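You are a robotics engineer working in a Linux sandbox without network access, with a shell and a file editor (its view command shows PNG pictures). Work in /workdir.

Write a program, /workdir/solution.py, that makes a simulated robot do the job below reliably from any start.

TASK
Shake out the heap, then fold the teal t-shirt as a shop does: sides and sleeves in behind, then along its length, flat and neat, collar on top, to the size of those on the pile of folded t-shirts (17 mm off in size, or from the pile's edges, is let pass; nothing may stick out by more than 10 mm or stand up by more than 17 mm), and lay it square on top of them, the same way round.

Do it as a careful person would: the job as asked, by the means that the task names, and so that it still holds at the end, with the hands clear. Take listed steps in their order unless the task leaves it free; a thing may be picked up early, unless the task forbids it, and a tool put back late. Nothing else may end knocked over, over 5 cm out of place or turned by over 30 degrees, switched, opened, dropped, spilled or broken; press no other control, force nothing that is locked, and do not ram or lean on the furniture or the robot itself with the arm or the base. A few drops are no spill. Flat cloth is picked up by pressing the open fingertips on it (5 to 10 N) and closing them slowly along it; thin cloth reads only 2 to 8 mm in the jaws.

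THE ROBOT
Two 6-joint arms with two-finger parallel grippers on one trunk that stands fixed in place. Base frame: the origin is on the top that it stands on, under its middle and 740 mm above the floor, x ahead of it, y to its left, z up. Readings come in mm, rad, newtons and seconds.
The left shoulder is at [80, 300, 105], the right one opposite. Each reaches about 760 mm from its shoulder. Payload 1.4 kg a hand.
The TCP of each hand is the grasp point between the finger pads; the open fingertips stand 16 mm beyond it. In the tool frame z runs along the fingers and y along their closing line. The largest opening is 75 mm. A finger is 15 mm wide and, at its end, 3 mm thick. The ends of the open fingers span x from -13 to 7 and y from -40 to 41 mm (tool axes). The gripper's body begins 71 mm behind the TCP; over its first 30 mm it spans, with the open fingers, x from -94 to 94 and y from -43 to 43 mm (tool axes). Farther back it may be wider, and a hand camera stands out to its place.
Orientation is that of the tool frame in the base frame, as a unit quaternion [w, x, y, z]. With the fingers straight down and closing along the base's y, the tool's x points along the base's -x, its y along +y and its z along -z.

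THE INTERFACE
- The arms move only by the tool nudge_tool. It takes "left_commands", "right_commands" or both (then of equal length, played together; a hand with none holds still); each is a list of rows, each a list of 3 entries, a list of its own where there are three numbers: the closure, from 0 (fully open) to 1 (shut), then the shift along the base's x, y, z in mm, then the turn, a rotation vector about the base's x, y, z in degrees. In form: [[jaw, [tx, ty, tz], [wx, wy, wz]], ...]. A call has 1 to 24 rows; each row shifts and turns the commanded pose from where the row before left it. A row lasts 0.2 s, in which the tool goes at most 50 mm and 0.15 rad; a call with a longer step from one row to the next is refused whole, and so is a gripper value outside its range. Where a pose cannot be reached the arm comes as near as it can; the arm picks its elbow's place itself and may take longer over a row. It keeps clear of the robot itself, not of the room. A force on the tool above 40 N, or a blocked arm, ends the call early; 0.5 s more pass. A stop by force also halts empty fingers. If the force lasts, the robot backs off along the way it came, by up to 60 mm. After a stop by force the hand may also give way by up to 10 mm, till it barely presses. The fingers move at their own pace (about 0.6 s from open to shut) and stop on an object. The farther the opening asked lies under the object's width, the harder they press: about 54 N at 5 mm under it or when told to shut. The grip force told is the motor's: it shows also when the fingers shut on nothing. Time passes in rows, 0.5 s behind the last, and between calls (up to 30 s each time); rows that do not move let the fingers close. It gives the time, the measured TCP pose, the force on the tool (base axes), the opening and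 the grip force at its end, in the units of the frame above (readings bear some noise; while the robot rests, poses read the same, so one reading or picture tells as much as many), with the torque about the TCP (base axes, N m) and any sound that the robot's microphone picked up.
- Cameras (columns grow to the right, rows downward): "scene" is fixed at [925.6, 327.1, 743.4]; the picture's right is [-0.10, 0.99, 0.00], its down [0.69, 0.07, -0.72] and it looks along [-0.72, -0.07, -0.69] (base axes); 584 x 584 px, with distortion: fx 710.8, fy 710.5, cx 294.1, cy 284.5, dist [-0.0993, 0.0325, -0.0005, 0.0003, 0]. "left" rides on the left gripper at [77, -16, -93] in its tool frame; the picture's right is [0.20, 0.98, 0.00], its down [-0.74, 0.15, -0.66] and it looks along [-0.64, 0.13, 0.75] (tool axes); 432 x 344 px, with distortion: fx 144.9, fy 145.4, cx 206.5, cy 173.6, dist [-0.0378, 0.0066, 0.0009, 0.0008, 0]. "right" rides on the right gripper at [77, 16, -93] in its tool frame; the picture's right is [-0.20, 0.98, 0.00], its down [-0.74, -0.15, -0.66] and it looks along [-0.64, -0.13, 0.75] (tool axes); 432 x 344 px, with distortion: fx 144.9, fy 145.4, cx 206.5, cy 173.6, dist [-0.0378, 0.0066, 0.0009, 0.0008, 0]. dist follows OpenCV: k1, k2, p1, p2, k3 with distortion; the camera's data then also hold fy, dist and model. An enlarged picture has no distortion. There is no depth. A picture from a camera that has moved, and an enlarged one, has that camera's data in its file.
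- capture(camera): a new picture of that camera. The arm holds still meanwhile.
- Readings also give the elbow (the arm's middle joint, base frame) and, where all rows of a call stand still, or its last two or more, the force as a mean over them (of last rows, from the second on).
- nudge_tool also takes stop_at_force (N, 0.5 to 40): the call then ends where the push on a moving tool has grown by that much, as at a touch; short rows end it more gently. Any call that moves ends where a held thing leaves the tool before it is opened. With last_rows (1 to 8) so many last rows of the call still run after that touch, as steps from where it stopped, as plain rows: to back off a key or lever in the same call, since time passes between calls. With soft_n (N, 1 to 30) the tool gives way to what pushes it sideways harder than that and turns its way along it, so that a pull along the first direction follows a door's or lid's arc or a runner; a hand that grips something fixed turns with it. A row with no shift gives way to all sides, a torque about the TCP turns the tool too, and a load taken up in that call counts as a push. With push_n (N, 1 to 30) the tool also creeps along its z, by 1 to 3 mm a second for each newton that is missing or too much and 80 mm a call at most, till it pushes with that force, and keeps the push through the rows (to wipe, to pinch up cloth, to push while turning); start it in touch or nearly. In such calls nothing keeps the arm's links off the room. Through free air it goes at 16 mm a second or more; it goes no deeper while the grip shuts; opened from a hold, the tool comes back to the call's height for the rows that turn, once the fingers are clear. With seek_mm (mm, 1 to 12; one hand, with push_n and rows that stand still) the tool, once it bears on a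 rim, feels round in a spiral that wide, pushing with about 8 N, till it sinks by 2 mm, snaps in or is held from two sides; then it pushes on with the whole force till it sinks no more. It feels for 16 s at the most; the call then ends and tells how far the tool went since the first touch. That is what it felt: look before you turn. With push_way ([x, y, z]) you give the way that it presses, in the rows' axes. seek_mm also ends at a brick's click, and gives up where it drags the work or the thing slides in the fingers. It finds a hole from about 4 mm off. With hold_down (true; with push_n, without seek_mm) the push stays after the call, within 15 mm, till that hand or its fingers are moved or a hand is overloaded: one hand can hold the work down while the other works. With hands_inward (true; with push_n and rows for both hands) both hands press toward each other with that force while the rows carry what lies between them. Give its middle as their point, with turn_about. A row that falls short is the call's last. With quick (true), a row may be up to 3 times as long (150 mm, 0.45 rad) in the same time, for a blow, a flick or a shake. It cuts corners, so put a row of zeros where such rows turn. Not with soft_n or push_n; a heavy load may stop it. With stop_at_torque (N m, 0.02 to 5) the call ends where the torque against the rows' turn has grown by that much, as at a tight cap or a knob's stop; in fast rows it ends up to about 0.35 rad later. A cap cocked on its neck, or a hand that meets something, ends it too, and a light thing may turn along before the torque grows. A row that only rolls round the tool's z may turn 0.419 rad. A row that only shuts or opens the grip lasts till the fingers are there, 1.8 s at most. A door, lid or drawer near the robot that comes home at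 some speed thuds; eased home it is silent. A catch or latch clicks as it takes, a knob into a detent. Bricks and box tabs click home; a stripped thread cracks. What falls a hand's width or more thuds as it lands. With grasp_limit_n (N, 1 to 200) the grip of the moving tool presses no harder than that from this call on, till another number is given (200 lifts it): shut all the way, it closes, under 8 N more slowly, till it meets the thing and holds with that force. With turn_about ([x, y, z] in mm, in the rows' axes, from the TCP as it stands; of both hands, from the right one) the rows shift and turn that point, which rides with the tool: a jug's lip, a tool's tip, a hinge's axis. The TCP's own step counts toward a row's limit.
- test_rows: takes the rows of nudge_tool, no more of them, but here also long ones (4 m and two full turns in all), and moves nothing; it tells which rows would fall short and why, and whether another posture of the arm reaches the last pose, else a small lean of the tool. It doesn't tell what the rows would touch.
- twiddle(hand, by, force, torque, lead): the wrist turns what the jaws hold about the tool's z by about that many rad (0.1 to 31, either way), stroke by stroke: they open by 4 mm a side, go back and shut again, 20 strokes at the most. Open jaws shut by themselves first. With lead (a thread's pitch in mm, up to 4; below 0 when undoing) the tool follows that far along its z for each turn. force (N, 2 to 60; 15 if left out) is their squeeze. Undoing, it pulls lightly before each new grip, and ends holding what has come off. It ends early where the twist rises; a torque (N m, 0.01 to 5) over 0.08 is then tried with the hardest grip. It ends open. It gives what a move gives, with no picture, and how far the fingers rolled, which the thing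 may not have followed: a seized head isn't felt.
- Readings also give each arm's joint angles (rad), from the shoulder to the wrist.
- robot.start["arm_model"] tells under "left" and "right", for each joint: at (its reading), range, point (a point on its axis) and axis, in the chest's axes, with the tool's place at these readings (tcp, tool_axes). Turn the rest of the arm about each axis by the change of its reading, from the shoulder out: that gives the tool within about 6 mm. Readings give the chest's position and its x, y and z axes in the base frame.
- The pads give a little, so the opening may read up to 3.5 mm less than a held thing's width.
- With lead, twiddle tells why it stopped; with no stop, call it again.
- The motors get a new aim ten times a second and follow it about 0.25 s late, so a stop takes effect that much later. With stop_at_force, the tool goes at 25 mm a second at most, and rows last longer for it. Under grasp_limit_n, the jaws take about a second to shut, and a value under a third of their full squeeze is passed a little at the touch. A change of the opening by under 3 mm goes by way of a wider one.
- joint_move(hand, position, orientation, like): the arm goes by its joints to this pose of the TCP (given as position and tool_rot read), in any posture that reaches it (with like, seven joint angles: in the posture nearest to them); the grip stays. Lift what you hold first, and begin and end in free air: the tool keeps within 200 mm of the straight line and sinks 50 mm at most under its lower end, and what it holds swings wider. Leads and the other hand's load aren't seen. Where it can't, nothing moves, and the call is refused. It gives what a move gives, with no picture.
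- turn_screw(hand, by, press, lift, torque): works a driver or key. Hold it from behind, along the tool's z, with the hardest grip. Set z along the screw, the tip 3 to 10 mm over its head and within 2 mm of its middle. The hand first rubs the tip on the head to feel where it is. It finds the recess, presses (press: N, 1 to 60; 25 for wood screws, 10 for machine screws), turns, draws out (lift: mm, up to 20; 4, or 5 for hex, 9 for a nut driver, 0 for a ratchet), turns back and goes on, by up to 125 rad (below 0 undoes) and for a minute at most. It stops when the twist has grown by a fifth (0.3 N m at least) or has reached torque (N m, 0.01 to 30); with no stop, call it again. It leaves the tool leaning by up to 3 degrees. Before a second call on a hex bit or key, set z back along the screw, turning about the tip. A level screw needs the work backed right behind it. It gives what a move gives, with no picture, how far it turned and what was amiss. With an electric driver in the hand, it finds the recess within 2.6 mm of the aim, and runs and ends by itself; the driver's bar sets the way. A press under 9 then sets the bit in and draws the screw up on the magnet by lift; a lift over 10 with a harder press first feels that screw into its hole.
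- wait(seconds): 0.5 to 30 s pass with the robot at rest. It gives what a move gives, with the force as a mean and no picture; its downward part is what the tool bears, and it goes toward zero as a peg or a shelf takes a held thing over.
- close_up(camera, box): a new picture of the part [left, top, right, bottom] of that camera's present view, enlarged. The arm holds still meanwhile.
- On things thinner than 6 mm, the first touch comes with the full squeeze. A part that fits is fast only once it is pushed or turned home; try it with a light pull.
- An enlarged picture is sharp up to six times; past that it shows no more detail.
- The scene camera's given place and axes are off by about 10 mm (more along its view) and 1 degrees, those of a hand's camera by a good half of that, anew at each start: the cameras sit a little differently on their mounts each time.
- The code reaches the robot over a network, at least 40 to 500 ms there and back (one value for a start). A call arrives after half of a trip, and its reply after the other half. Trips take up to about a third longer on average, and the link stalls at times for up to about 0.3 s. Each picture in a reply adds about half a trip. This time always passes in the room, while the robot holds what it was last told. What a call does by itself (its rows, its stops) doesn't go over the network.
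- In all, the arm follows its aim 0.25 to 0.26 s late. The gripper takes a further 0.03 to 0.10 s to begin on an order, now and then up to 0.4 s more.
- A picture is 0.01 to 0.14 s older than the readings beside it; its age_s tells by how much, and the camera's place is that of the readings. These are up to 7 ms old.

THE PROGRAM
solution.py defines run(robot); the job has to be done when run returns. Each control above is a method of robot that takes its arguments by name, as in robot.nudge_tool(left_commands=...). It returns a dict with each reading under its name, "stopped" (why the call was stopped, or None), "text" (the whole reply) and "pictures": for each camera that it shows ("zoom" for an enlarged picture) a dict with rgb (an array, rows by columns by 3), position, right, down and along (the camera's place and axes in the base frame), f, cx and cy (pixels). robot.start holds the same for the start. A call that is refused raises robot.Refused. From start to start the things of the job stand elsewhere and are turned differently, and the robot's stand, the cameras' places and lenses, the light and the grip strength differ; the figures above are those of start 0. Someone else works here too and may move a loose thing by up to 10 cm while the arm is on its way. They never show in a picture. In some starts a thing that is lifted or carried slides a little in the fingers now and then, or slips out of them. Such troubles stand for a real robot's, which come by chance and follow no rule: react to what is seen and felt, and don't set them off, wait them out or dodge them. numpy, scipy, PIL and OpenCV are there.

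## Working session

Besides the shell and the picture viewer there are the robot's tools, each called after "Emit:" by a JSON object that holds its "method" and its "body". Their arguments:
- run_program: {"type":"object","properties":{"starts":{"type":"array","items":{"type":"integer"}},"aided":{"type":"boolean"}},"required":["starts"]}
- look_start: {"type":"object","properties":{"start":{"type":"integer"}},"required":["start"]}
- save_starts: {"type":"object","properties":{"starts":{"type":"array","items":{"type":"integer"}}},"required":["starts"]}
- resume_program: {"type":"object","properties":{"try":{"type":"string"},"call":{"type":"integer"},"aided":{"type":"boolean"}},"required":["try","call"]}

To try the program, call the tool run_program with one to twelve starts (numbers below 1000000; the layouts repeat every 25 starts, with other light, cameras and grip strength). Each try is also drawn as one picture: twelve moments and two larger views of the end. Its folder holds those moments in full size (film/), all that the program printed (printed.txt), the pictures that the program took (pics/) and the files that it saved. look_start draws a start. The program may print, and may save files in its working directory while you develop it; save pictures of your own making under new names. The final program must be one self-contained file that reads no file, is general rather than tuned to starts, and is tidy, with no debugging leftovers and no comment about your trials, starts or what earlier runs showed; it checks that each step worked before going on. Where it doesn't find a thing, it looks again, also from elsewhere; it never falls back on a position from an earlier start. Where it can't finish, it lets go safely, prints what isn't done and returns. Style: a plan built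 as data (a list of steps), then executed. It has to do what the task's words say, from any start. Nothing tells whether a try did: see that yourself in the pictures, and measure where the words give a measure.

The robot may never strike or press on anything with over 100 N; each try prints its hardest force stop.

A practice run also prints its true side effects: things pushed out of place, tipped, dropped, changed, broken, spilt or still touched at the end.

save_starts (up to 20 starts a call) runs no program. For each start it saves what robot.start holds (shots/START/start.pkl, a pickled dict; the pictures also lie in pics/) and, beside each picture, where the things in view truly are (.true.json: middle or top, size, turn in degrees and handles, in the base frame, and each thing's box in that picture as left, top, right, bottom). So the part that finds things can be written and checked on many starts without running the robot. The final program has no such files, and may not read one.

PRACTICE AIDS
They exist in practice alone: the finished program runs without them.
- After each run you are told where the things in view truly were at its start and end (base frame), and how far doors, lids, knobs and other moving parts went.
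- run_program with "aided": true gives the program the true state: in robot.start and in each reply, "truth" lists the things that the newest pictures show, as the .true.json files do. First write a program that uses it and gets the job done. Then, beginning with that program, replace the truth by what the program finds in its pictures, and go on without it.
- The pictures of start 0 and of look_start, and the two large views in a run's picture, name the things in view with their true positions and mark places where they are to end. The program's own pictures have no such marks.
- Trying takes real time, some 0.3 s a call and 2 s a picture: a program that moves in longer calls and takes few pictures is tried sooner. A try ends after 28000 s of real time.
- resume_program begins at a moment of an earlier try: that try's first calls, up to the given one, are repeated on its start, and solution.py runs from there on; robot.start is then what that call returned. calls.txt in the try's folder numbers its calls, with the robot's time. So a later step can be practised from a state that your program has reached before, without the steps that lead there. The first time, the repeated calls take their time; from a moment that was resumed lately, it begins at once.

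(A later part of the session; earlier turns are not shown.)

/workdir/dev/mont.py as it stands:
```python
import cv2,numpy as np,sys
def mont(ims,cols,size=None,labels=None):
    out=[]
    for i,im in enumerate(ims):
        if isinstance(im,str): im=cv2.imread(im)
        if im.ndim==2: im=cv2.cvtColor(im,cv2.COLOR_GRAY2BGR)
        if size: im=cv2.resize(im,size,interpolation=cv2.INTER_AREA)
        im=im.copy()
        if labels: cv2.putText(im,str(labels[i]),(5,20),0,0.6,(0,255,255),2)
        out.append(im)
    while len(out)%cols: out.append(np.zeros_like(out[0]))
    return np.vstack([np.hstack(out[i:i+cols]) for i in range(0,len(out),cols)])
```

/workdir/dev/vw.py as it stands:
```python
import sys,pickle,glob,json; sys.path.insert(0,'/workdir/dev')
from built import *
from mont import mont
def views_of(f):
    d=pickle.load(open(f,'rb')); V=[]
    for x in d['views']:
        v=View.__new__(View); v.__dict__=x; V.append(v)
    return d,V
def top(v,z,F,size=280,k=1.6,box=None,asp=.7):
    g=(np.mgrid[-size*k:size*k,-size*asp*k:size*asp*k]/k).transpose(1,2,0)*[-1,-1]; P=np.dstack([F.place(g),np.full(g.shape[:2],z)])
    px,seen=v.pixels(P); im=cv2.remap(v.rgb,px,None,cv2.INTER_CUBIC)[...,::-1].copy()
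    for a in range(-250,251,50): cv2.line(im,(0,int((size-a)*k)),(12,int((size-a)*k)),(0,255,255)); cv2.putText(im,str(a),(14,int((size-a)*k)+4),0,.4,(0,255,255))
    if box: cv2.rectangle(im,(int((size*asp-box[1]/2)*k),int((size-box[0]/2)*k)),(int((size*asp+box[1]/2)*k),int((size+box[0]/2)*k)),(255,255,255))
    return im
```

View /workdir/dev/m1.png

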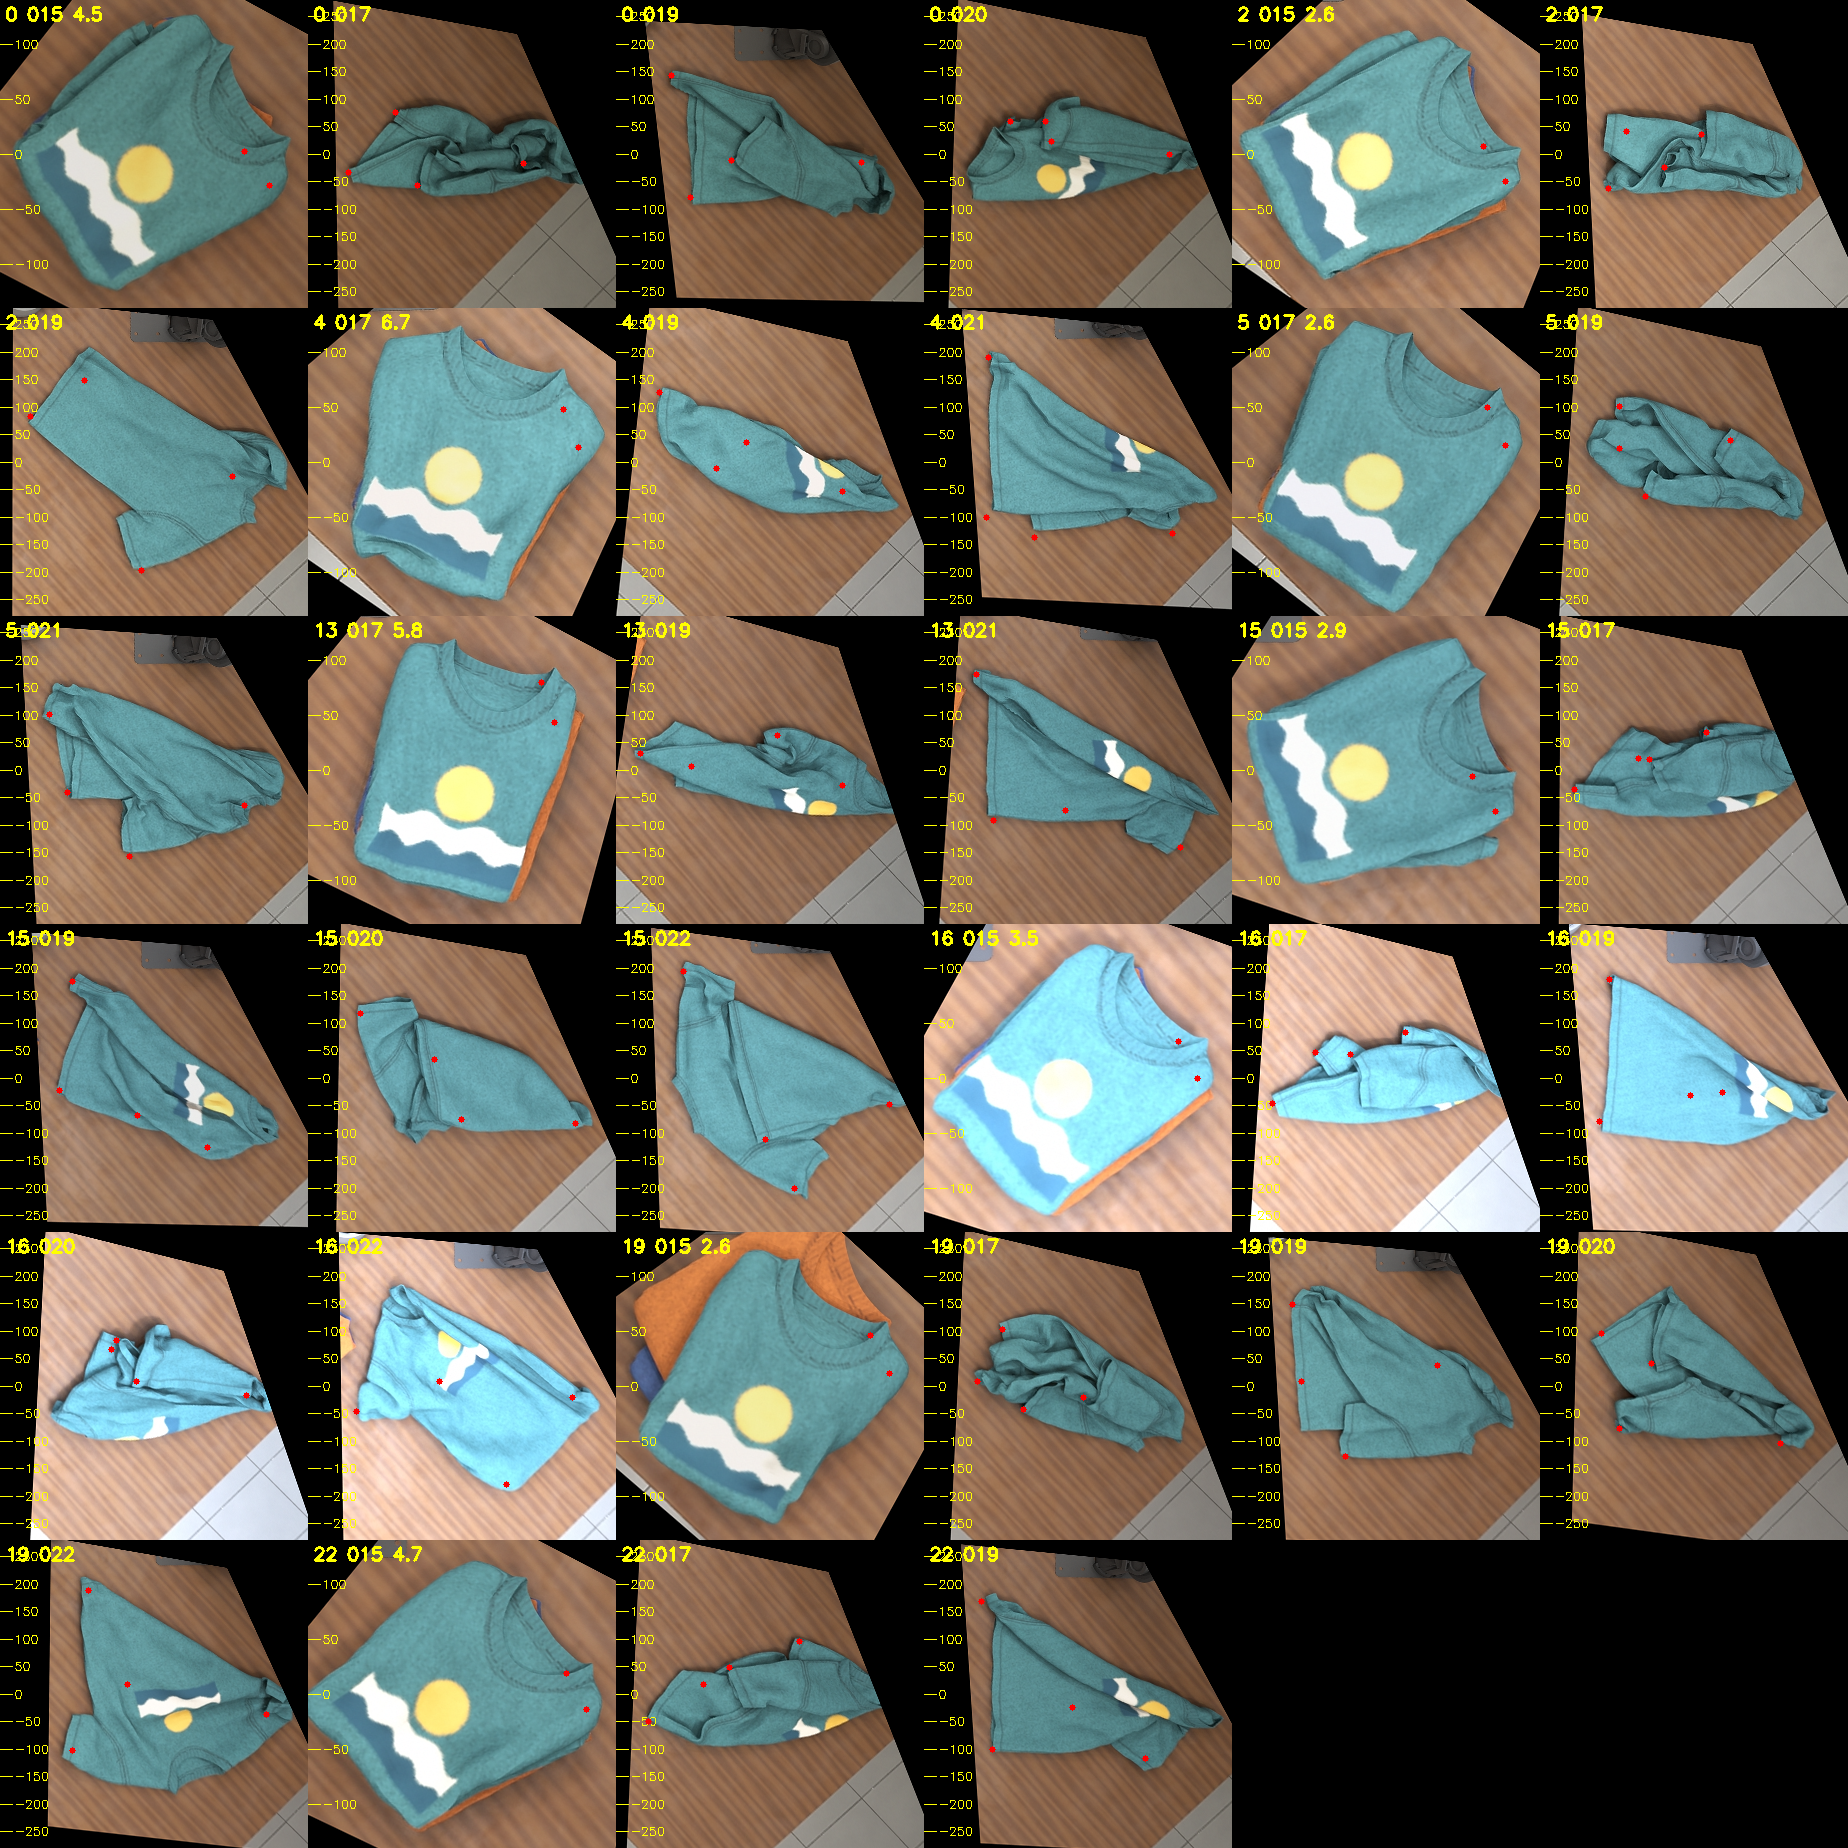

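```bash
cd /workdir/dev; ls -t x_*.py | head -40 | tr '\n' ' '; ls *.md *.txt 2>/dev/null; cat /tmp/res.py; cat /tmp/b6.py; cat /tmp/b5.py; python /tmp/res.py 055 0,2,4,5,11,13,15,16,19,22
```

```text
x_var.py x_probe3.py x_probe2.py x_aided.py x_final.py x_probe.py log.txt
import sys,glob,json,pickle; sys.path.insert(0,'/workdir/dev')
from vw import *
run=sys.argv[1]; ims=[]; lab=[]
for s in sys.argv[2].split(','):
    D=f'/workdir/data/{run}/{s}/'; fp=sorted(glob.glob(D+'k*_pile.pkl'))[-1]; d,V_=views_of(fp); e=Eyes.__new__(Eyes); e.wood=d['wood']; P=Pile(e,V_)
    fs=sorted(glob.glob(D+'k*_cloth.pkl')); after=[f for f in fs if f>fp][0]
    
    for v in views_of(after)[1]: ims.append(top(v,P.height+28,P.frame,145,1.5,(229,189),.95)); lab.append(s+' '+v.hand)
cv2.imwrite('/workdir/dev/m1.png',mont(ims,4,None,lab))
import sys,re,glob,json; sys.path.insert(0,'/workdir/dev')
from vw import *
run=sys.argv[1]; ims=[]; lab=[]
for s in sys.argv[2].split(','):
    d=f'/workdir/data/{run}/{s}'; L=open(d+'/log.txt').read(); parts=L.split('OP ')
    for i,p in enumerate(parts):
        if p.startswith('fold the first'):
            for q in parts[i-1:i+2]:
                k=re.findall(r'SEEN k(\d+)',q)[-1]; c,V_=views_of(f'{d}/k{k}_cloth.pkl'); t=c['truth']
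                e=Eyes.__new__(Eyes); e.wood=c['wood']; cl=Cloth(e,V_,c['height']); m=re.findall(r'sides\? (-?\d+),(-?\d+) (-?\d+)',q)
                S=Frame((int(m[0][0]),int(m[0][1])),int(m[0][2])) if m else flat_shirt(cl); F=Frame(S(-215),S.angle)
                w=250 if q is parts[i-1] else 250
                im=top(V_[1],6,F,240,.85,(430,170),1.0)
                for pt in (t['own_corners'] if t else []):
                    a,b=F.local(np.array(pt)); cv2.circle(im,(int((240-b)*.85),int((240-a)*.85)),3,(0,0,255),-1)
                ims.append(im); lab.append(f"{s} k{k}")
            break
cv2.imwrite('/workdir/dev/m1.png',mont(ims,int(sys.argv[3]) if len(sys.argv)>3 else 3,None,lab))
import sys,glob,json,pickle,time; sys.path.insert(0,'/workdir/dev')
from vw import *
import built as B
B.trace=print; B.mark=B.final_look=lambda *a,**k:None
for a in sys.argv[1:]:
  run,S=a.split(':')
  for s in S.split(','):
    D=f'/workdir/data/{run}/{s}/'
    for fp in sorted(glob.glob(D+'k*_pile.pkl')):
      d,V_=views_of(fp); e=Eyes.__new__(Eyes); e.wood=d['wood']; j=Job.__new__(Job); j.pile=Pile(e,V_)
      fs=sorted(glob.glob(D+'k*_cloth.pkl')); after=[f for f in fs if f>fp][0]; d,V_=views_of(after); j.cloth=Cloth(e,V_,d['height']); t=time.time()
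      print(run,s,d['truth'] and d['truth']['top_z'],end=' '); print('     ',j.faults(),round(time.time()-t,1))
```

View /workdir/dev/m1.png

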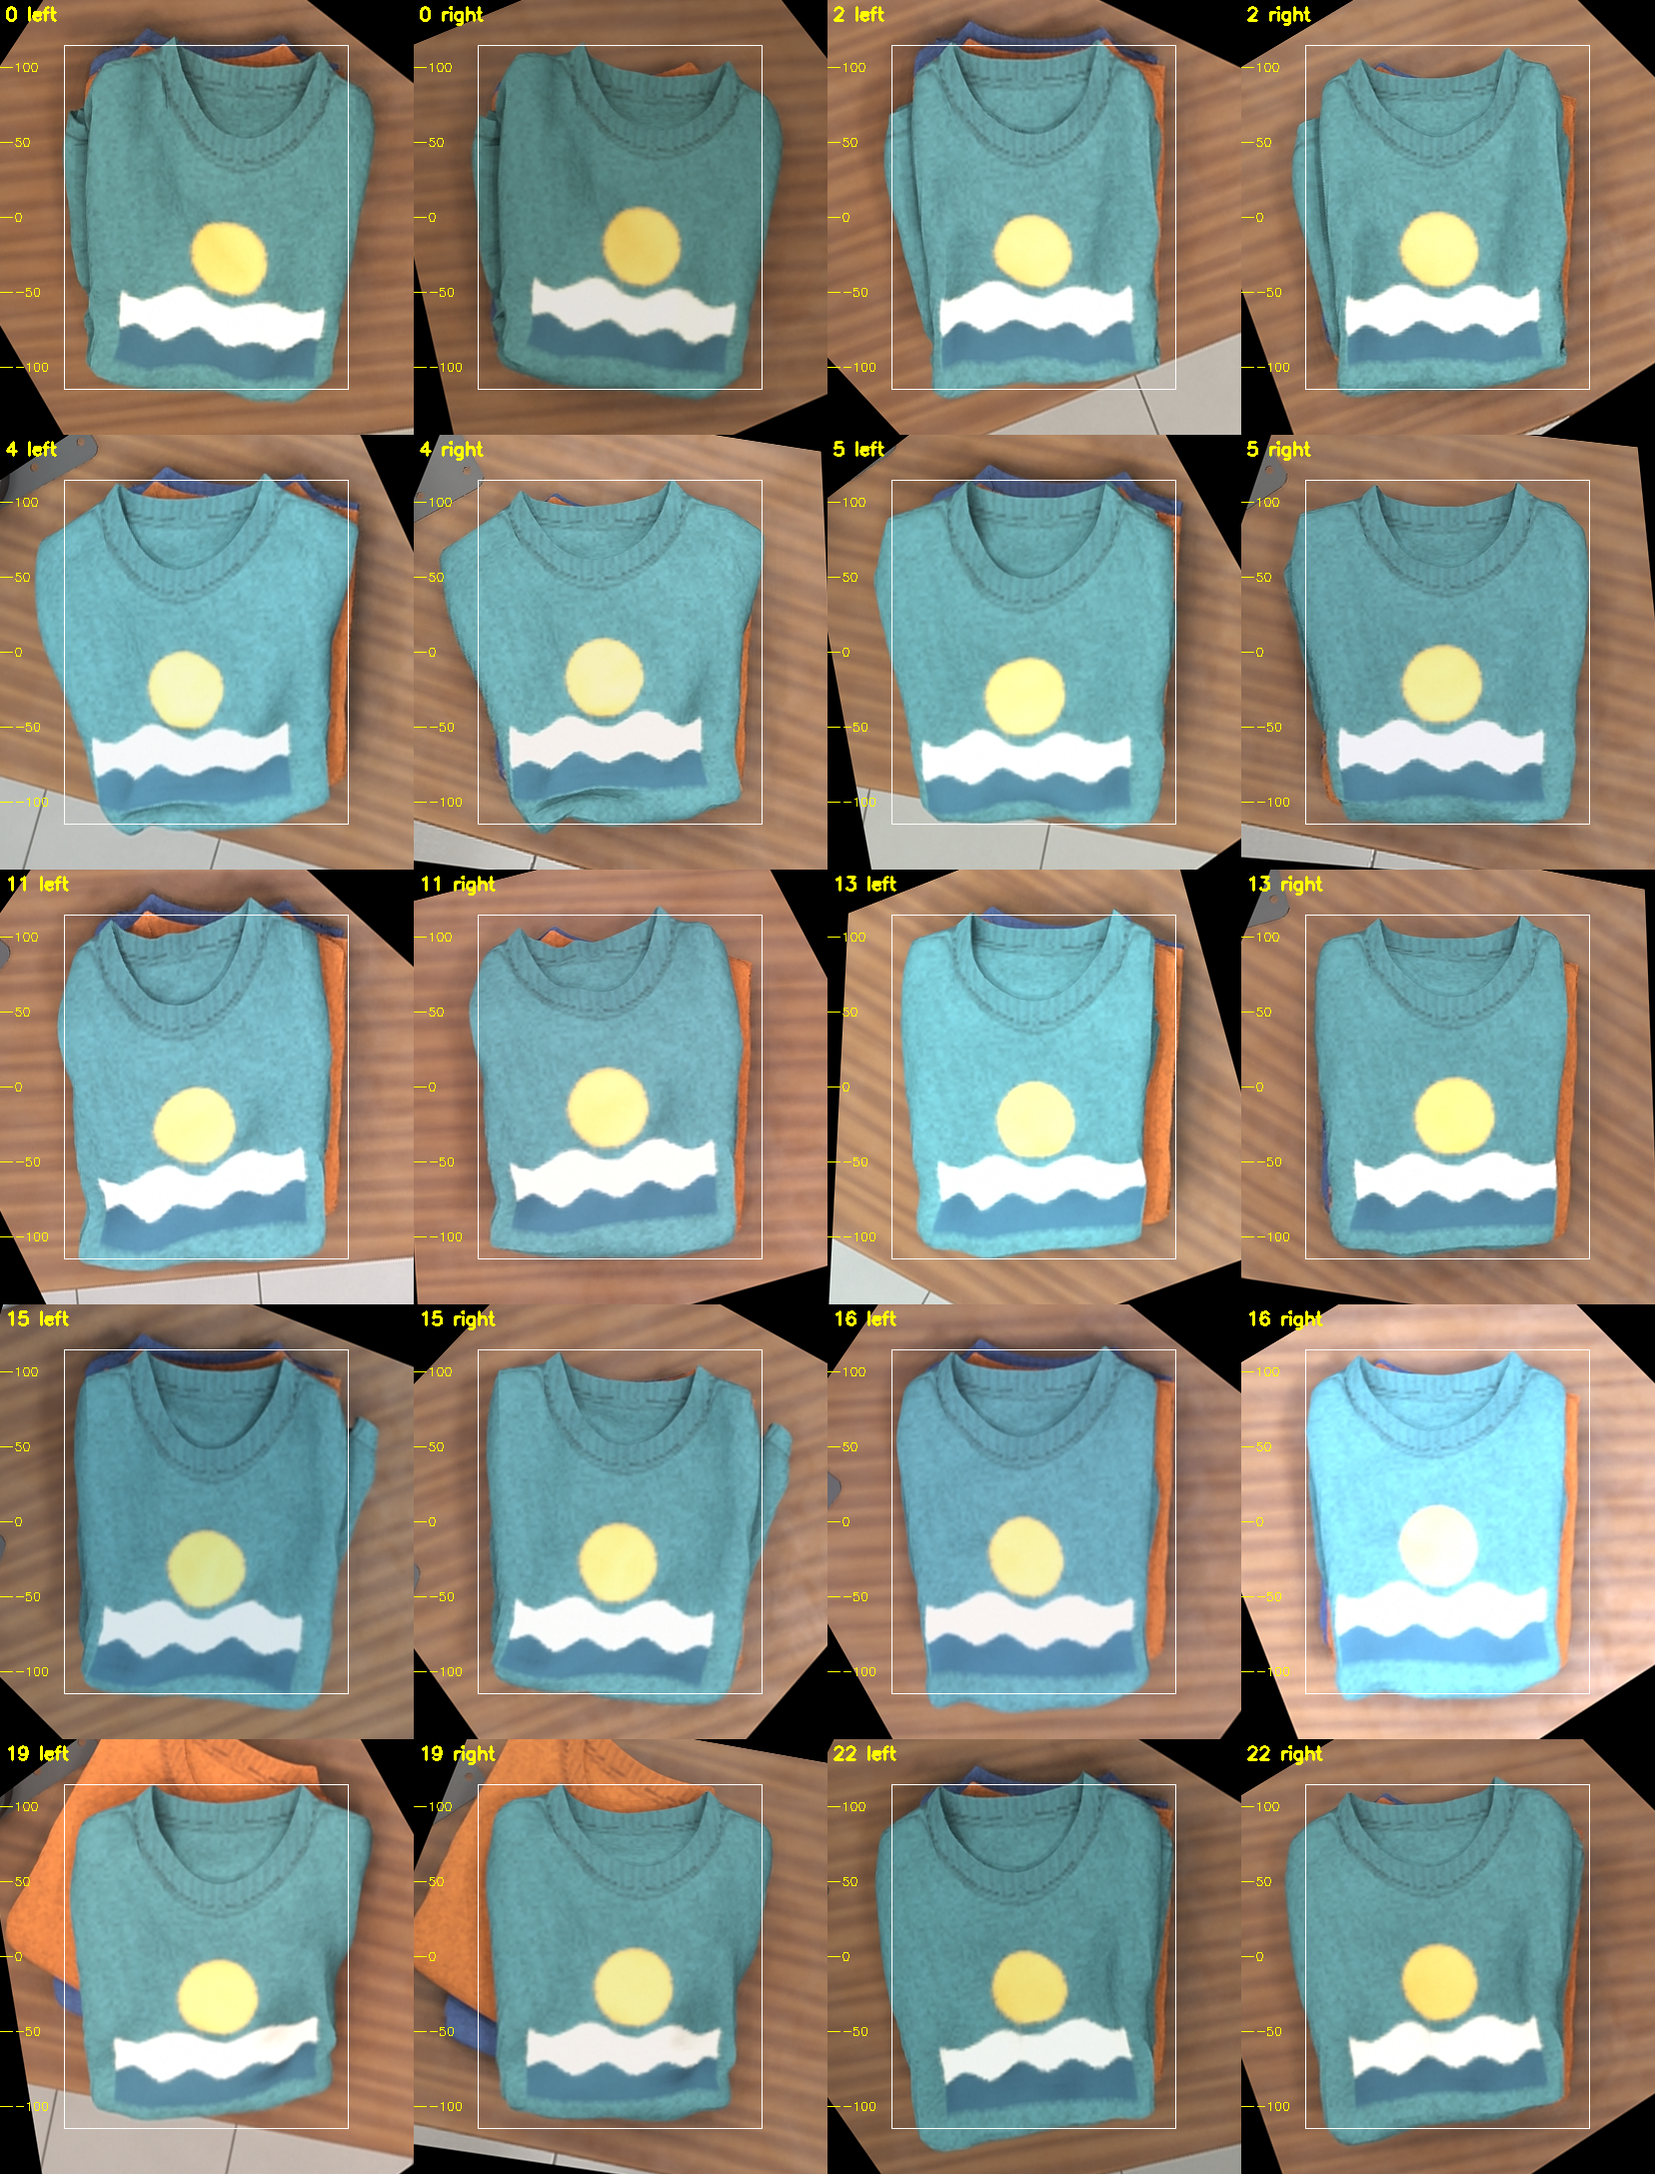

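```bash
cd /workdir/dev; cut -c1-190 /workdir/data/055/11/log.txt | grep -vE "^ +(hem|flat|sides)\?" | head -120
```

```text
VARIANT {'half': 51, 'first': -6, 'second': -6, 'hem': -6, 'crease': -6, 'pull': 7}
  calibrate.travel t=9.2 r11 | l 291,69,364 e 40,9,-45 F 0,0,-1 op 0.1 | r 385,-295,365 e 18,6,-44 F 0,0,-2 op 0.0 gap 263  
  calibrate.travel t=11.0 r3 | l 251,61,411 e -1,2,2 F 0,0,-1 op 0.1 | r 363,-298,411 e -4,2,2 F 0,2,-2 op 0.0 gap 287  
  calibrate.travel t=16.1 r8 | l 333,167,412 e -4,1,3 F -1,-1,-3 op 0.1 | r 339,-166,410 e 2,0,1 F 0,-1,0 op 0.0 gap 229  
  calibrate.travel t=21.4 r7 | l 371,301,404 e 4,0,-5 F 0,-1,-1 op 0.1 | r 251,-61,411 e -1,-1,2 F 2,0,3 op 0.0 gap 291  
  calibrate.travel t=28.6 r8 | l 345,145,181 e 15,15,31 F 1,0,0 op 0.1 | r 323,-108,180 e -7,22,30 F 1,1,1 op 0.0 gap 109  
  calibrate.travel t=30.4 r2 | l 330,129,150 e 0,-1,0 F 0,0,0 op 0.1 | r 330,-127,149 e 0,3,-1 F 0,1,0 op 0.0 gap 66  
calibration 3145 1255 [ 1.   0.4 -0.4  0.7  0.7 -0.6  0.6  0.3 -0.5  0.6 -0.2 -0.  -1.1 -0.4  0.5  0.3 -1.1  0.2 -0.3 -0.1  0.6  0.3 -0.6 -0.9] 1.5
Tue Dec 22 21:56:06 2026 pile 262,-158,0 130 213 170 31.5
  overlook.travel t=43.9 r26 | l 373,236,372 e 8,-28,-37 F 1,-1,-1 op 0.1 | r 326,-123,372 e 7,12,-37 F -1,0,-3 op 0.0 gap 234  
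  overlook.travel t=45.8 r2 | l 364,263,412 e -1,-1,3 F 0,-1,-1 op 0.1 | r 317,-135,412 e -2,0,3 F 0,0,-2 op 0.0 gap 284  
SEEN k002 area 28720 mid 474,138 print None ('[[[531,84,1],[474,129,1],[507,241,1],[457,44,1]],[429,212,5]]', 0.21, 111.0)
OP string the heap out min 1
  place 470,410 70 cost 1
  stance 97 ['l yaw -6 tilt 30 lean 0']
  pinch.travel t=56.2 r14 | l 486,230,174 e -12,2,42 F 0,1,0 op 38.0 | r 357,-366,409 e 9,40,0 F 0,1,-2 op 38.2 gap 424  
  pinch.travel t=58.0 r2 | l 497,226,132 e -1,-2,0 F 0,0,1 op 38.0 | r 346,-405,409 e -2,1,0 F -1,2,-2 op 38.2 gap 414  
  string_out.pinch t=60.5 r5 | l 492,229,33 e -6,1,-1 F 0,0,0 op 38.0  
  pinch.press t=62.9 r13 | l 498,227,4 e 0,-1,1 F 0,0,8 op 36.7  
  pinch.shut t=64.9 r18 | l 499,228,4 e 1,0,1 F -1,1,7 op 1.8  
  pinch.shut t=66.1 r10 | l 499,228,4 e 1,0,1 F -1,1,8 op 1.8  
  carry.carry t=71.9 r56 | l 396,91,591 e -7,5,2 F -1,0,0 op 2.1  
  carry.carry t=77.9 r70 | l 399,209,247 e -3,-1,-5 F 0,-2,2 op 2.1  
  carry.carry t=82.8 r51 | l 467,408,15 e -3,-2,-1 F -2,0,0 op 2.1  
  release.grip t=84.2 r11 | l 471,411,18 e 1,1,3 F -1,-1,1 op 38.1  
  string_out.release t=86.8 r17 | l 455,406,137 e 8,2,9 F 1,0,1 op 38.1  
  overlook.travel t=90.6 r3 | l 364,283,417 e -2,1,8 F 0,1,-1 op 0.0 | r 290,-91,407 e 1,4,-2 F 0,0,1 op 0.0 gap 280  
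SEEN k003 area 58592 mid 385,215 print None ('[[[232,21,11],[392,143,23],[474,400,1],[360,62,15]],[465,190,12]]', 0.4, 52.0)
OP shake it out by two corners min 6
  place 220,260 155 cost 89
  stance 28 ['l yaw 57 tilt 30 lean 0', 'r yaw 57 tilt 27 lean -0']
  pinch.travel t=104.2 r18 | l 478,395,173 e -1,-22,41 F 0,0,1 op 38.0 | r 249,25,170 e 10,-8,38 F -1,0,0 op 37.8 gap 194  
  pinch.travel t=106.0 r2 | l 478,416,131 e -1,-1,-1 F 0,0,2 op 38.0 | r 239,33,132 e 0,0,0 F 1,0,2 op 37.8 gap 168  
  hang_and_lay.pinch t=109.6 r7 | l 466,394,32 e 0,-2,-2 F 0,0,0 op 38.0 | r 251,54,34 e -1,0,0 F 0,0,1 op 37.8 gap 157  
  pinch.press t=112.5 r16 | l 465,394,4 e -1,-2,0 F 0,-2,10 op 37.2 | r 251,55,6 e -1,1,3 F 0,-2,12 op 37.0 gap 164  
  pinch.shut t=114.4 r17 | l 465,397,4 e -1,1,1 F -1,0,8 op 3.5 | r 252,57,6 e 0,3,2 F -1,-2,10 op 3.8 gap 163  
  pinch.shut t=115.6 r10 | l 465,397,4 e -1,1,1 F -1,0,8 op 4.2 | r 252,57,6 e 0,3,2 F -1,-1,9 op 3.8 gap 163  
  carry.carry t=121.0 r53 | l 581,313,362 e -7,-3,2 F 0,0,0 op 3.4 | r 411,-57,360 e -3,1,0 F -1,0,-1 op 3.7 gap 243  
     gl004 [[[401,-92,352],[507,71,209],[595,322,367],[477,25,74]],[579,233,179]] 0.2 383.0
  hang_and_lay.shake t=124.4 r33 | l 590,316,361 e 2,-1,1 F 2,1,0 op 3.4 | r 417,-57,360 e 3,1,0 F 1,1,0 op 3.7 gap 247  
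  carry.carry t=130.3 r53 | l 307,445,13 e 0,-2,3 F 2,-1,0 op 3.6 | r 141,72,11 e 8,0,1 F 1,0,2 op 3.7 gap 159  
  release.grip t=131.7 r13 | l 308,446,11 e 0,-2,1 F 4,0,1 op 37.6 | r 133,80,14 e 0,7,4 F -1,-1,3 op 37.9 gap 155  
  hang_and_lay.release t=133.4 r13 | l 317,452,94 e 10,5,4 F 0,0,0 op 37.6 | r 136,83,98 e 3,10,8 F -1,0,0 op 37.9 gap 143  
  overlook.travel t=139.4 r6 | l 382,299,368 e 16,26,-41 F 1,0,-2 op 0.0 | r 276,-46,375 e -4,40,-35 F 0,0,-2 op 0.2 gap 248  
  overlook.travel t=141.1 r3 | l 365,275,412 e -1,2,3 F 0,1,-2 op 0.0 | r 278,-84,415 e -2,1,6 F -1,0,-2 op 0.2 gap 274  
  overlook.travel t=146.3 r6 | l 340,416,412 e -3,-3,3 F 1,0,-2 op 0.0 | r 261,-72,409 e -4,0,0 F 1,0,3 op 0.2 gap 292  
  overlook.travel t=151.9 r7 | l 372,281,404 e 6,0,-5 F -1,0,0 op 0.0 | r 265,-69,407 e 2,1,-2 F 0,0,2 op 0.2 gap 279  
SEEN k005 area 98100 mid 323,215 print None ('[[[122,31,9],[366,149,16],[316,456,1],[446,39,7]],[463,296,2]]', 0.67, 32.0)
OP shake it out by two corners min 10
  place 230,270 150 cost 88
  stance 31 ['l yaw 107 tilt 30 lean 0', 'r yaw 107 tilt 30 lean 0']
  pinch.travel t=173.1 r31 | l 336,436,161 e 29,-20,29 F 0,0,1 op 38.2 | r 396,16,177 e -9,-4,-1 F -3,-1,-2 op 38.2 gap 254  
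  pinch.travel t=174.8 r2 | l 310,455,132 e 3,-1,0 F 0,-1,1 op 38.2 | r 424,35,133 e -1,3,1 F -5,-3,-3 op 38.2 gap 264  
  hang_and_lay.pinch t=178.2 r5 | l 314,432,33 e 0,0,-1 F 0,0,2 op 38.2 | r 417,58,39 e -1,2,5 F 2,1,1 op 38.2 gap 204  
  pinch.press t=181.2 r14 | l 315,431,6 e 1,-1,3 F 1,-2,13 op 36.7 | r 419,58,7 e 1,2,3 F 1,0,10 op 37.2 gap 203  
  pinch.shut t=183.2 r12 | l 309,432,6 e -5,0,2 F -1,0,12 op 4.5 | r 418,59,7 e 0,3,3 F -3,-4,8 op 2.8 gap 204  
  pinch.shut t=184.3 r9 | l 309,432,6 e -5,0,2 F 0,0,12 op 4.5 | r 418,59,7 e 0,3,3 F -3,-3,7 op 2.8 gap 204  
  carry.carry t=189.9 r48 | l 595,291,350 e -6,-3,-10 F -3,0,-3 op 4.3 | r 391,-63,355 e -4,0,-5 F 0,1,0 op 2.5 gap 250  
     gl006 [[[437,-5,47],[589,260,63],[623,304,361],[384,-89,347]],[537,115,278]] 0.17 372.0
  hang_and_lay.shake t=193.2 r24 | l 599,290,365 e -3,-3,5 F -1,0,-1 op 4.3 | r 398,-60,344 e 3,3,-15 F 0,1,0 op 2.5 gap 240  
  carry.carry t=199.2 r45 | l 336,441,16 e 3,-7,6 F 2,-1,0 op 4.3 | r 139,85,17 e 12,-6,7 F 0,1,1 op 2.2 gap 151  
  carry.carry t=200.4 r12 | l 333,446,11 e 0,-3,1 F 3,-1,1 op 4.4 | r 133,94,12 e 6,2,2 F 0,0,2 op 2.2 gap 151  
  release.grip t=201.7 r13 | l 333,447,9 e 0,-1,-1 F 2,0,1 op 37.0 | r 129,100,17 e 2,8,7 F 1,0,3 op 37.5 gap 148  
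  hang_and_lay.release t=203.3 r14 | l 342,452,94 e 9,4,4 F 0,-1,-1 op 37.0 | r 130,102,100 e 3,11,10 F 0,1,0 op 37.5 gap 136  
  overlook.travel t=209.2 r6 | l 385,299,367 e 19,26,-42 F 0,2,-1 op 0.0 | r 279,-42,377 e -2,45,-32 F -2,1,-2 op 0.1 gap 243  
  overlook.travel t=210.9 r2 | l 363,275,413 e -3,2,4 F 0,0,-1 op 0.0 | r 278,-85,414 e -3,2,5 F 0,0,-2 op 0.1 gap 273  
  overlook.travel t=216.3 r8 | l 345,418,409 e 1,-1,-1 F 0,-1,-1 op 0.0 | r 264,-71,410 e -2,1,1 F 0,-1,-2 op 0.1 gap 293  
  overlook.travel t=221.9 r11 | l 367,291,408 e 0,1,-1 F 0,1,1 op 0.0 | r 269,-75,406 e -1,1,-3 F 0,1,1 op 0.1 gap 286  
SEEN k007 area 102964 mid 343,217 print None ('[[[413,5,3],[554,279,2],[369,457,10],[135,66,6]],[325,245,10]]', 0.7, 27.0)
OP lay it flat from its hem min 14
  place 560,20 -30 cost 266
  stance 213 ['l yaw -28 tilt 30 lean -0', 'r yaw -28 tilt 5 lean -0']
  pinch.travel t=237.9 r30 | l 516,283,177 e -11,3,-1 F -3,0,-2 op 37.9 | r 391,8,174 e -8,-4,42 F -1,-2,-1 op 38.0 gap 161  
  pinch.travel t=239.6 r3 | l 543,285,133 e 0,1,1 F -4,0,-2 op 37.9 | r 399,16,131 e 0,5,0 F -2,-4,-2 op 38.0 gap 147  
  hang_and_lay.pinch t=243.4 r7 | l 527,261,32 e -4,0,-2 F 0,1,1 op 37.9 | r 409,27,35 e -2,-6,1 F -3,-3,-1 op 38.0 gap 99  
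  pinch.press t=246.4 r29 | l 528,262,3 e -3,0,0 F -2,1,10 op 37.9 | r 412,36,5 e 1,2,4 F -1,0,8 op 37.2 gap 95  
  pinch.shut t=248.5 r35 | l 528,255,4 e 4,6,1 F 2,2,6 op 2.9 | r 415,43,6 e -2,-3,5 F -2,-3,5 op 2.5 gap 79  
  pinch.shut t=249.7 r18 | l 528,256,4 e 4,6,1 F 2,1,7 op 2.9 | r 414,44,6 e -3,-3,5 F 0,-3,6 op 2.5 gap 79  
  carry.carry t=256.0 r64 | l 314,318,457 e 50,-10,-4 F 0,-1,0 op 2.9 | r 202,112,459 e 58,-11,-1 F 0,0,-4 op 2.3 gap 112  
  carry.carry t=257.3 r10 | l 257,326,458 e -6,-2,-3 F 0,-1,1 op 2.9 | r 146,120,465 e 1,-2,4 F 0,2,3 op 2.3 gap 100  
     gl008 [[[147,117,436],[276,327,453],[234,356,125],[98,93,145]],[141,197,61]] 0.2 476.0
  carry.carry t=264.1 r43 | l 533,168,111 e -5,1,1 F -4,2,-2 op 2.6 | r 412,-32,106 e -2,1,3 F 1,0,0 op 2.3 gap 92  
  carry.carry t=266.6 r19 | l 618,121,18 e -2,-1,8 F -2,-1,2 op 2.6 | r 498,-81,12 e -3,1,1 F -2,-1,-1 op 2.3 gap 85  
  release.grip t=268.1 r11 | l 622,119,18 e 3,-4,8 F -5,3,0 op 38.1 | r 505,-78,19 e 4,5,9 F -2,0,1 op 37.4 gap 80  
  hang_and_lay.release t=269.7 r11 | l 622,121,96 e 2,-1,6 F 0,-1,0 op 38.1 | r 506,-80,93 e 6,3,2 F -1,-1,0 op 37.4 gap 79  
  overlook.travel t=275.7 r7 | l 406,214,380 e 4,0,3 F 1,-1,2 op 0.0 | r 342,-90,383 e 41,19,-26 F 0,-1,-2 op 0.0 gap 194  
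  overlook.travel t=277.4 r3 | l 356,224,411 e -1,0,2 F 0,-1,1 op 0.0 | r 299,-109,414 e -2,1,5 F 1,-2,-2 op 0.0 gap 238  
SEEN k009 area 137528 mid 388,120 print 338,151 ('[[[510,-116,2],[648,136,2],[366,322,4],[228,53,1]],[212,227,2]]', 0.92, 36.0)
OP fold the first side in behind min 19
  place 320,-10 222 cost 338
  stance 67 ['l yaw -30 tilt 15 lean 0', 'r yaw 150 tilt -16 lean 0']
  pinch.travel t=293.2 r28 | l 257,136,241 e 0,1,0 F 1,-1,3 op 38.0 | r 429,-110,238 e -6,-3,-1 F -1,-1,-2 op 37.4 gap 151  
  pinch.travel t=297.8 r7 | l 171,155,133 e 0,0,1 F 0,-2,2 op 38.0 | r 535,-53,137 e 1,2,5 F -1,-1,1 op 37.4 gap 140  
  hang_and_lay.pinch t=301.1 r6 | l 191,147,33 e -1,4,-1 F -1,1,1 op 38.0 | r 512,-42,27 e -1,0,-7 F 3,3,0 op 37.4 gap 131  
  pinch.press t=303.6 r16 | l 190,145,5 e -2,2,3 F -1,1,14 op 36.8 | r 515,-38,4 e 3,4,2 F 0,2,11 op 36.7 gap 135  
  pinch.shut t=306.1 r32 | l 193,146,5 e 1,3,3 F 0,2,15 op 5.0 | r 516,-39,4 e 3,3,2 F 0,0,9 op 4.0 gap 134  
  pinch.shut t=307.2 r26 | l 193,146,5 e 1,3,3 F -2,2,15 op 4.9 | r 516,-39,4 e 3,3,2 F -1,1,9 op 4.0 gap 134  
  carry.carry t=312.2 r91 | l 386,309,348 e -2,-1,-7 F 0,0,-3 op 3.2 | r 639,26,363 e -7,1,8 F 0,1,1 op 3.8 gap 218  
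     gl010 [[[662,4,314],[686,32,148],[450,272,73],[417,239,204]],[383,330,288]] 0.15 375.0
  carry.carry t=318.6 r66 | l 189,132,11 e -3,-1,3 F 2,-1,1 op 3.2 | r 451,-146,10 e 2,6,2 F 2,2,2 op 3.3 gap 175  
  release.grip t=319.9 r12 | l 191,132,9 e -1,0,1 F 1,-1,0 op 38.0 | r 451,-150,10 e 3,3,2 F 2,2,3 op 37.3 gap 177  
  hang_and_lay.release t=321.5 r13 | l 195,126,91 e 3,-7,3 F 1,0,-2 op 38.0 | r 452,-150,90 e 4,2,2 F -1,-1,-1 op 37.3 gap 173  
  overlook.travel t=327.4 r8 | l 303,127,262 e 1,1,-3 F -1,1,-2 op 0.0 | r 356,-149,248 e 0,0,-9 F 0,0,-1 op 0.0 gap 184  
  overlook.travel t=330.7 r4 | l 355,210,409 e 2,1,0 F -1,-1,-3 op 0.0 | r 315,-136,412 e -5,1,3 F 0,2,-2 op 0.0 gap 240  
SEEN k011 area 106812 mid 399,71 print 329,84 ('[[[508,-133,2],[631,2,6],[429,275,10],[310,146,1]],[222,187,2]]', 0.72, 29.0)
OP fold the second side in behind min 24
  stance 21 ['l yaw -45 tilt 5 lean -0', 'r yaw 141 tilt -32 lean 0']
  pinch.travel t=343.1 r22 | l 314,205,228 e -4,1,6 F 0,0,2 op 38.2 | r 469,-133,236 e -9,-1,-1 F -2,-1,-2 op 38.1 gap 202  
  pinch.travel t=347.6 r4 | l 278,243,132 e 2,-1,0 F 0,0,1 op 38.2 | r 576,-56,135 e 0,3,3 F -3,-2,-2 op 38.1 gap 108  
  fold_second_side.pinch t=351.0 r6 | l 292,229,34 e -2,3,0 F 0,0,2 op 38.2 | r 559,-40,37 e 1,1,3 F 0,1,2 op 38.1 gap 78  
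  pinch.press t=353.9 r18 | l 292,226,3 e -1,1,2 F 1,1,14 op 37.0 | r 558,-38,6 e 0,3,3 F 1,4,9 op 37.1 gap 78  
  pinch.shut t=355.8 r26 | l 289,223,3 e -4,-3,2 F 0,0,13 op 4.5 | r 558,-39,6 e -1,2,2 F -1,0,6 op 4.2 gap 78  
  pinch.shut t=357.0 r18 | l 289,223,3 e -4,-3,2 F -1,0,13 op 4.4 | r 558,-39,7 e -1,2,3 F -1,1,6 op 4.2 gap 78  
  carry.carry t=360.5 r41 | l 187,128,178 e 4,1,3 F 0,0,-2 op 3.7 | r 463,-138,145 e -2,5,-3 F 1,2,1 op 4.1 gap 98  
     gl012 [[[503,-126,2],[488,-138,85],[238,111,52],[316,150,1]],[171,141,109]] 0.25 187.0
  carry.carry t=366.5 r51 | l 295,232,8 e 2,-4,0 F -1,-1,1 op 3.7 | r 567,-41,15 e -2,0,7 F -4,-4,0 op 4.1 gap 111  
  release.grip t=367.9 r11 | l 294,233,6 e 1,-3,-2 F -2,0,0 op 38.2 | r 566,-40,14 e -3,1,6 F -2,-2,1 op 37.4 gap 110  
  fold_second_side.release t=369.6 r11 | l 297,236,91 e 4,0,3 F 0,0,-1 op 38.2 | r 573,-36,91 e 5,5,3 F 0,0,0 op 37.4 gap 118  
  overlook.travel t=375.6 r7 | l 329,167,260 e 2,-1,-8 F 0,0,-1 op 0.0 | r 421,-112,262 e 4,4,-1 F 1,1,2 op 0.0 gap 183  
  overlook.travel t=379.8 r4 | l 331,161,411 e -2,1,2 F 0,-2,-2 op 0.0 | r 312,-128,410 e -3,1,1 F 0,1,2 op 0.0 gap 195  
```

```bash
cd /workdir/dev; cat tops.py; python tops.py 055 3,10 300 6; grep -nE "^OP|TROUBLE|fell|reach" /workdir/data/055/3/log.txt /workdir/data/055/10/log.txt | cut -c1-420
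```

```text
import sys,glob,os; sys.path.insert(0,'/workdir/dev')
from mont import *
run=sys.argv[1]; S=sys.argv[2].split(','); w=int(sys.argv[3]) if len(sys.argv)>3 else 300; rows=[]
for s in S:
    d=f'/workdir/runs/{run}_start{s}'; d=d if glob.glob(d+'/top*') else f'/workdir/data/{run}/{s}'
    fs=sorted(glob.glob(d+'/top*.png')); rows.append([(cv2.imread(f)[30:330,60:440],f'{s}:{f[-7:-4]}') for f in fs])
n=int(sys.argv[4]) if len(sys.argv)>4 else max(map(len,rows)); ims=[]; lab=[]
for r in rows:
    r=r+[(np.zeros((10,10,3),np.uint8),'')]*(-len(r)%n); ims+=[a for a,b in r]; lab+=[b for a,b in r]
cv2.imwrite('/workdir/dev/m1.png',mont(ims,n,(w,int(w*300/380)),lab))
/workdir/data/055/3/log.txt:13:OP string the heap out min 1
/workdir/data/055/3/log.txt:31:OP shake it out by two corners min 5
/workdir/data/055/3/log.txt:55:OP shake it out by two corners min 10
/workdir/data/055/3/log.txt:79:OP shake it out by two corners min 16
/workdir/data/055/3/log.txt:100:OP string the heap out min 24
/workdir/data/055/3/log.txt:120:OP shake it out by two corners min 28
/workdir/data/055/3/log.txt:142:OP string the heap out min 36
/workdir/data/055/3/log.txt:162:OP shake it out by two corners min 44
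/workdir/data/055/3/log.txt:185:OP shake it out by two corners min 50
/workdir/data/055/3/log.txt:196:  hang_and_lay.shake t=468.2 r40 | l 601,256,379 e 0,-6,20 F -1,0,-2 op 7.3 | r 401,-92,357 e 4,0,-3 F 0,1,0 op 4.1 gap 238  ["left hand out of reach, approached as far as the arm can: row 7 (row 7: the arm can't take that pose from this posture; short by 10.0 mm and 0.035 rad)"]
/workdir/data/055/3/log.txt:197:TROUBLE an arm fell short
/workdir/data/055/10/log.txt:13:OP string the heap out min 1
/workdir/data/055/10/log.txt:33:OP shake it out by two corners min 7
/workdir/data/055/10/log.txt:56:OP string the heap out min 12
/workdir/data/055/10/log.txt:74:OP shake it out by two corners min 17
/workdir/data/055/10/log.txt:97:OP string the heap out min 23
/workdir/data/055/10/log.txt:118:OP string the heap out min 28
/workdir/data/055/10/log.txt:139:OP shake it out by two corners min 35
/workdir/data/055/10/log.txt:162:OP string the heap out min 44
/workdir/data/055/10/log.txt:184:OP shake it out by two corners min 51
/workdir/data/055/10/log.txt:210:OP lay it flat from its hem min 58
```

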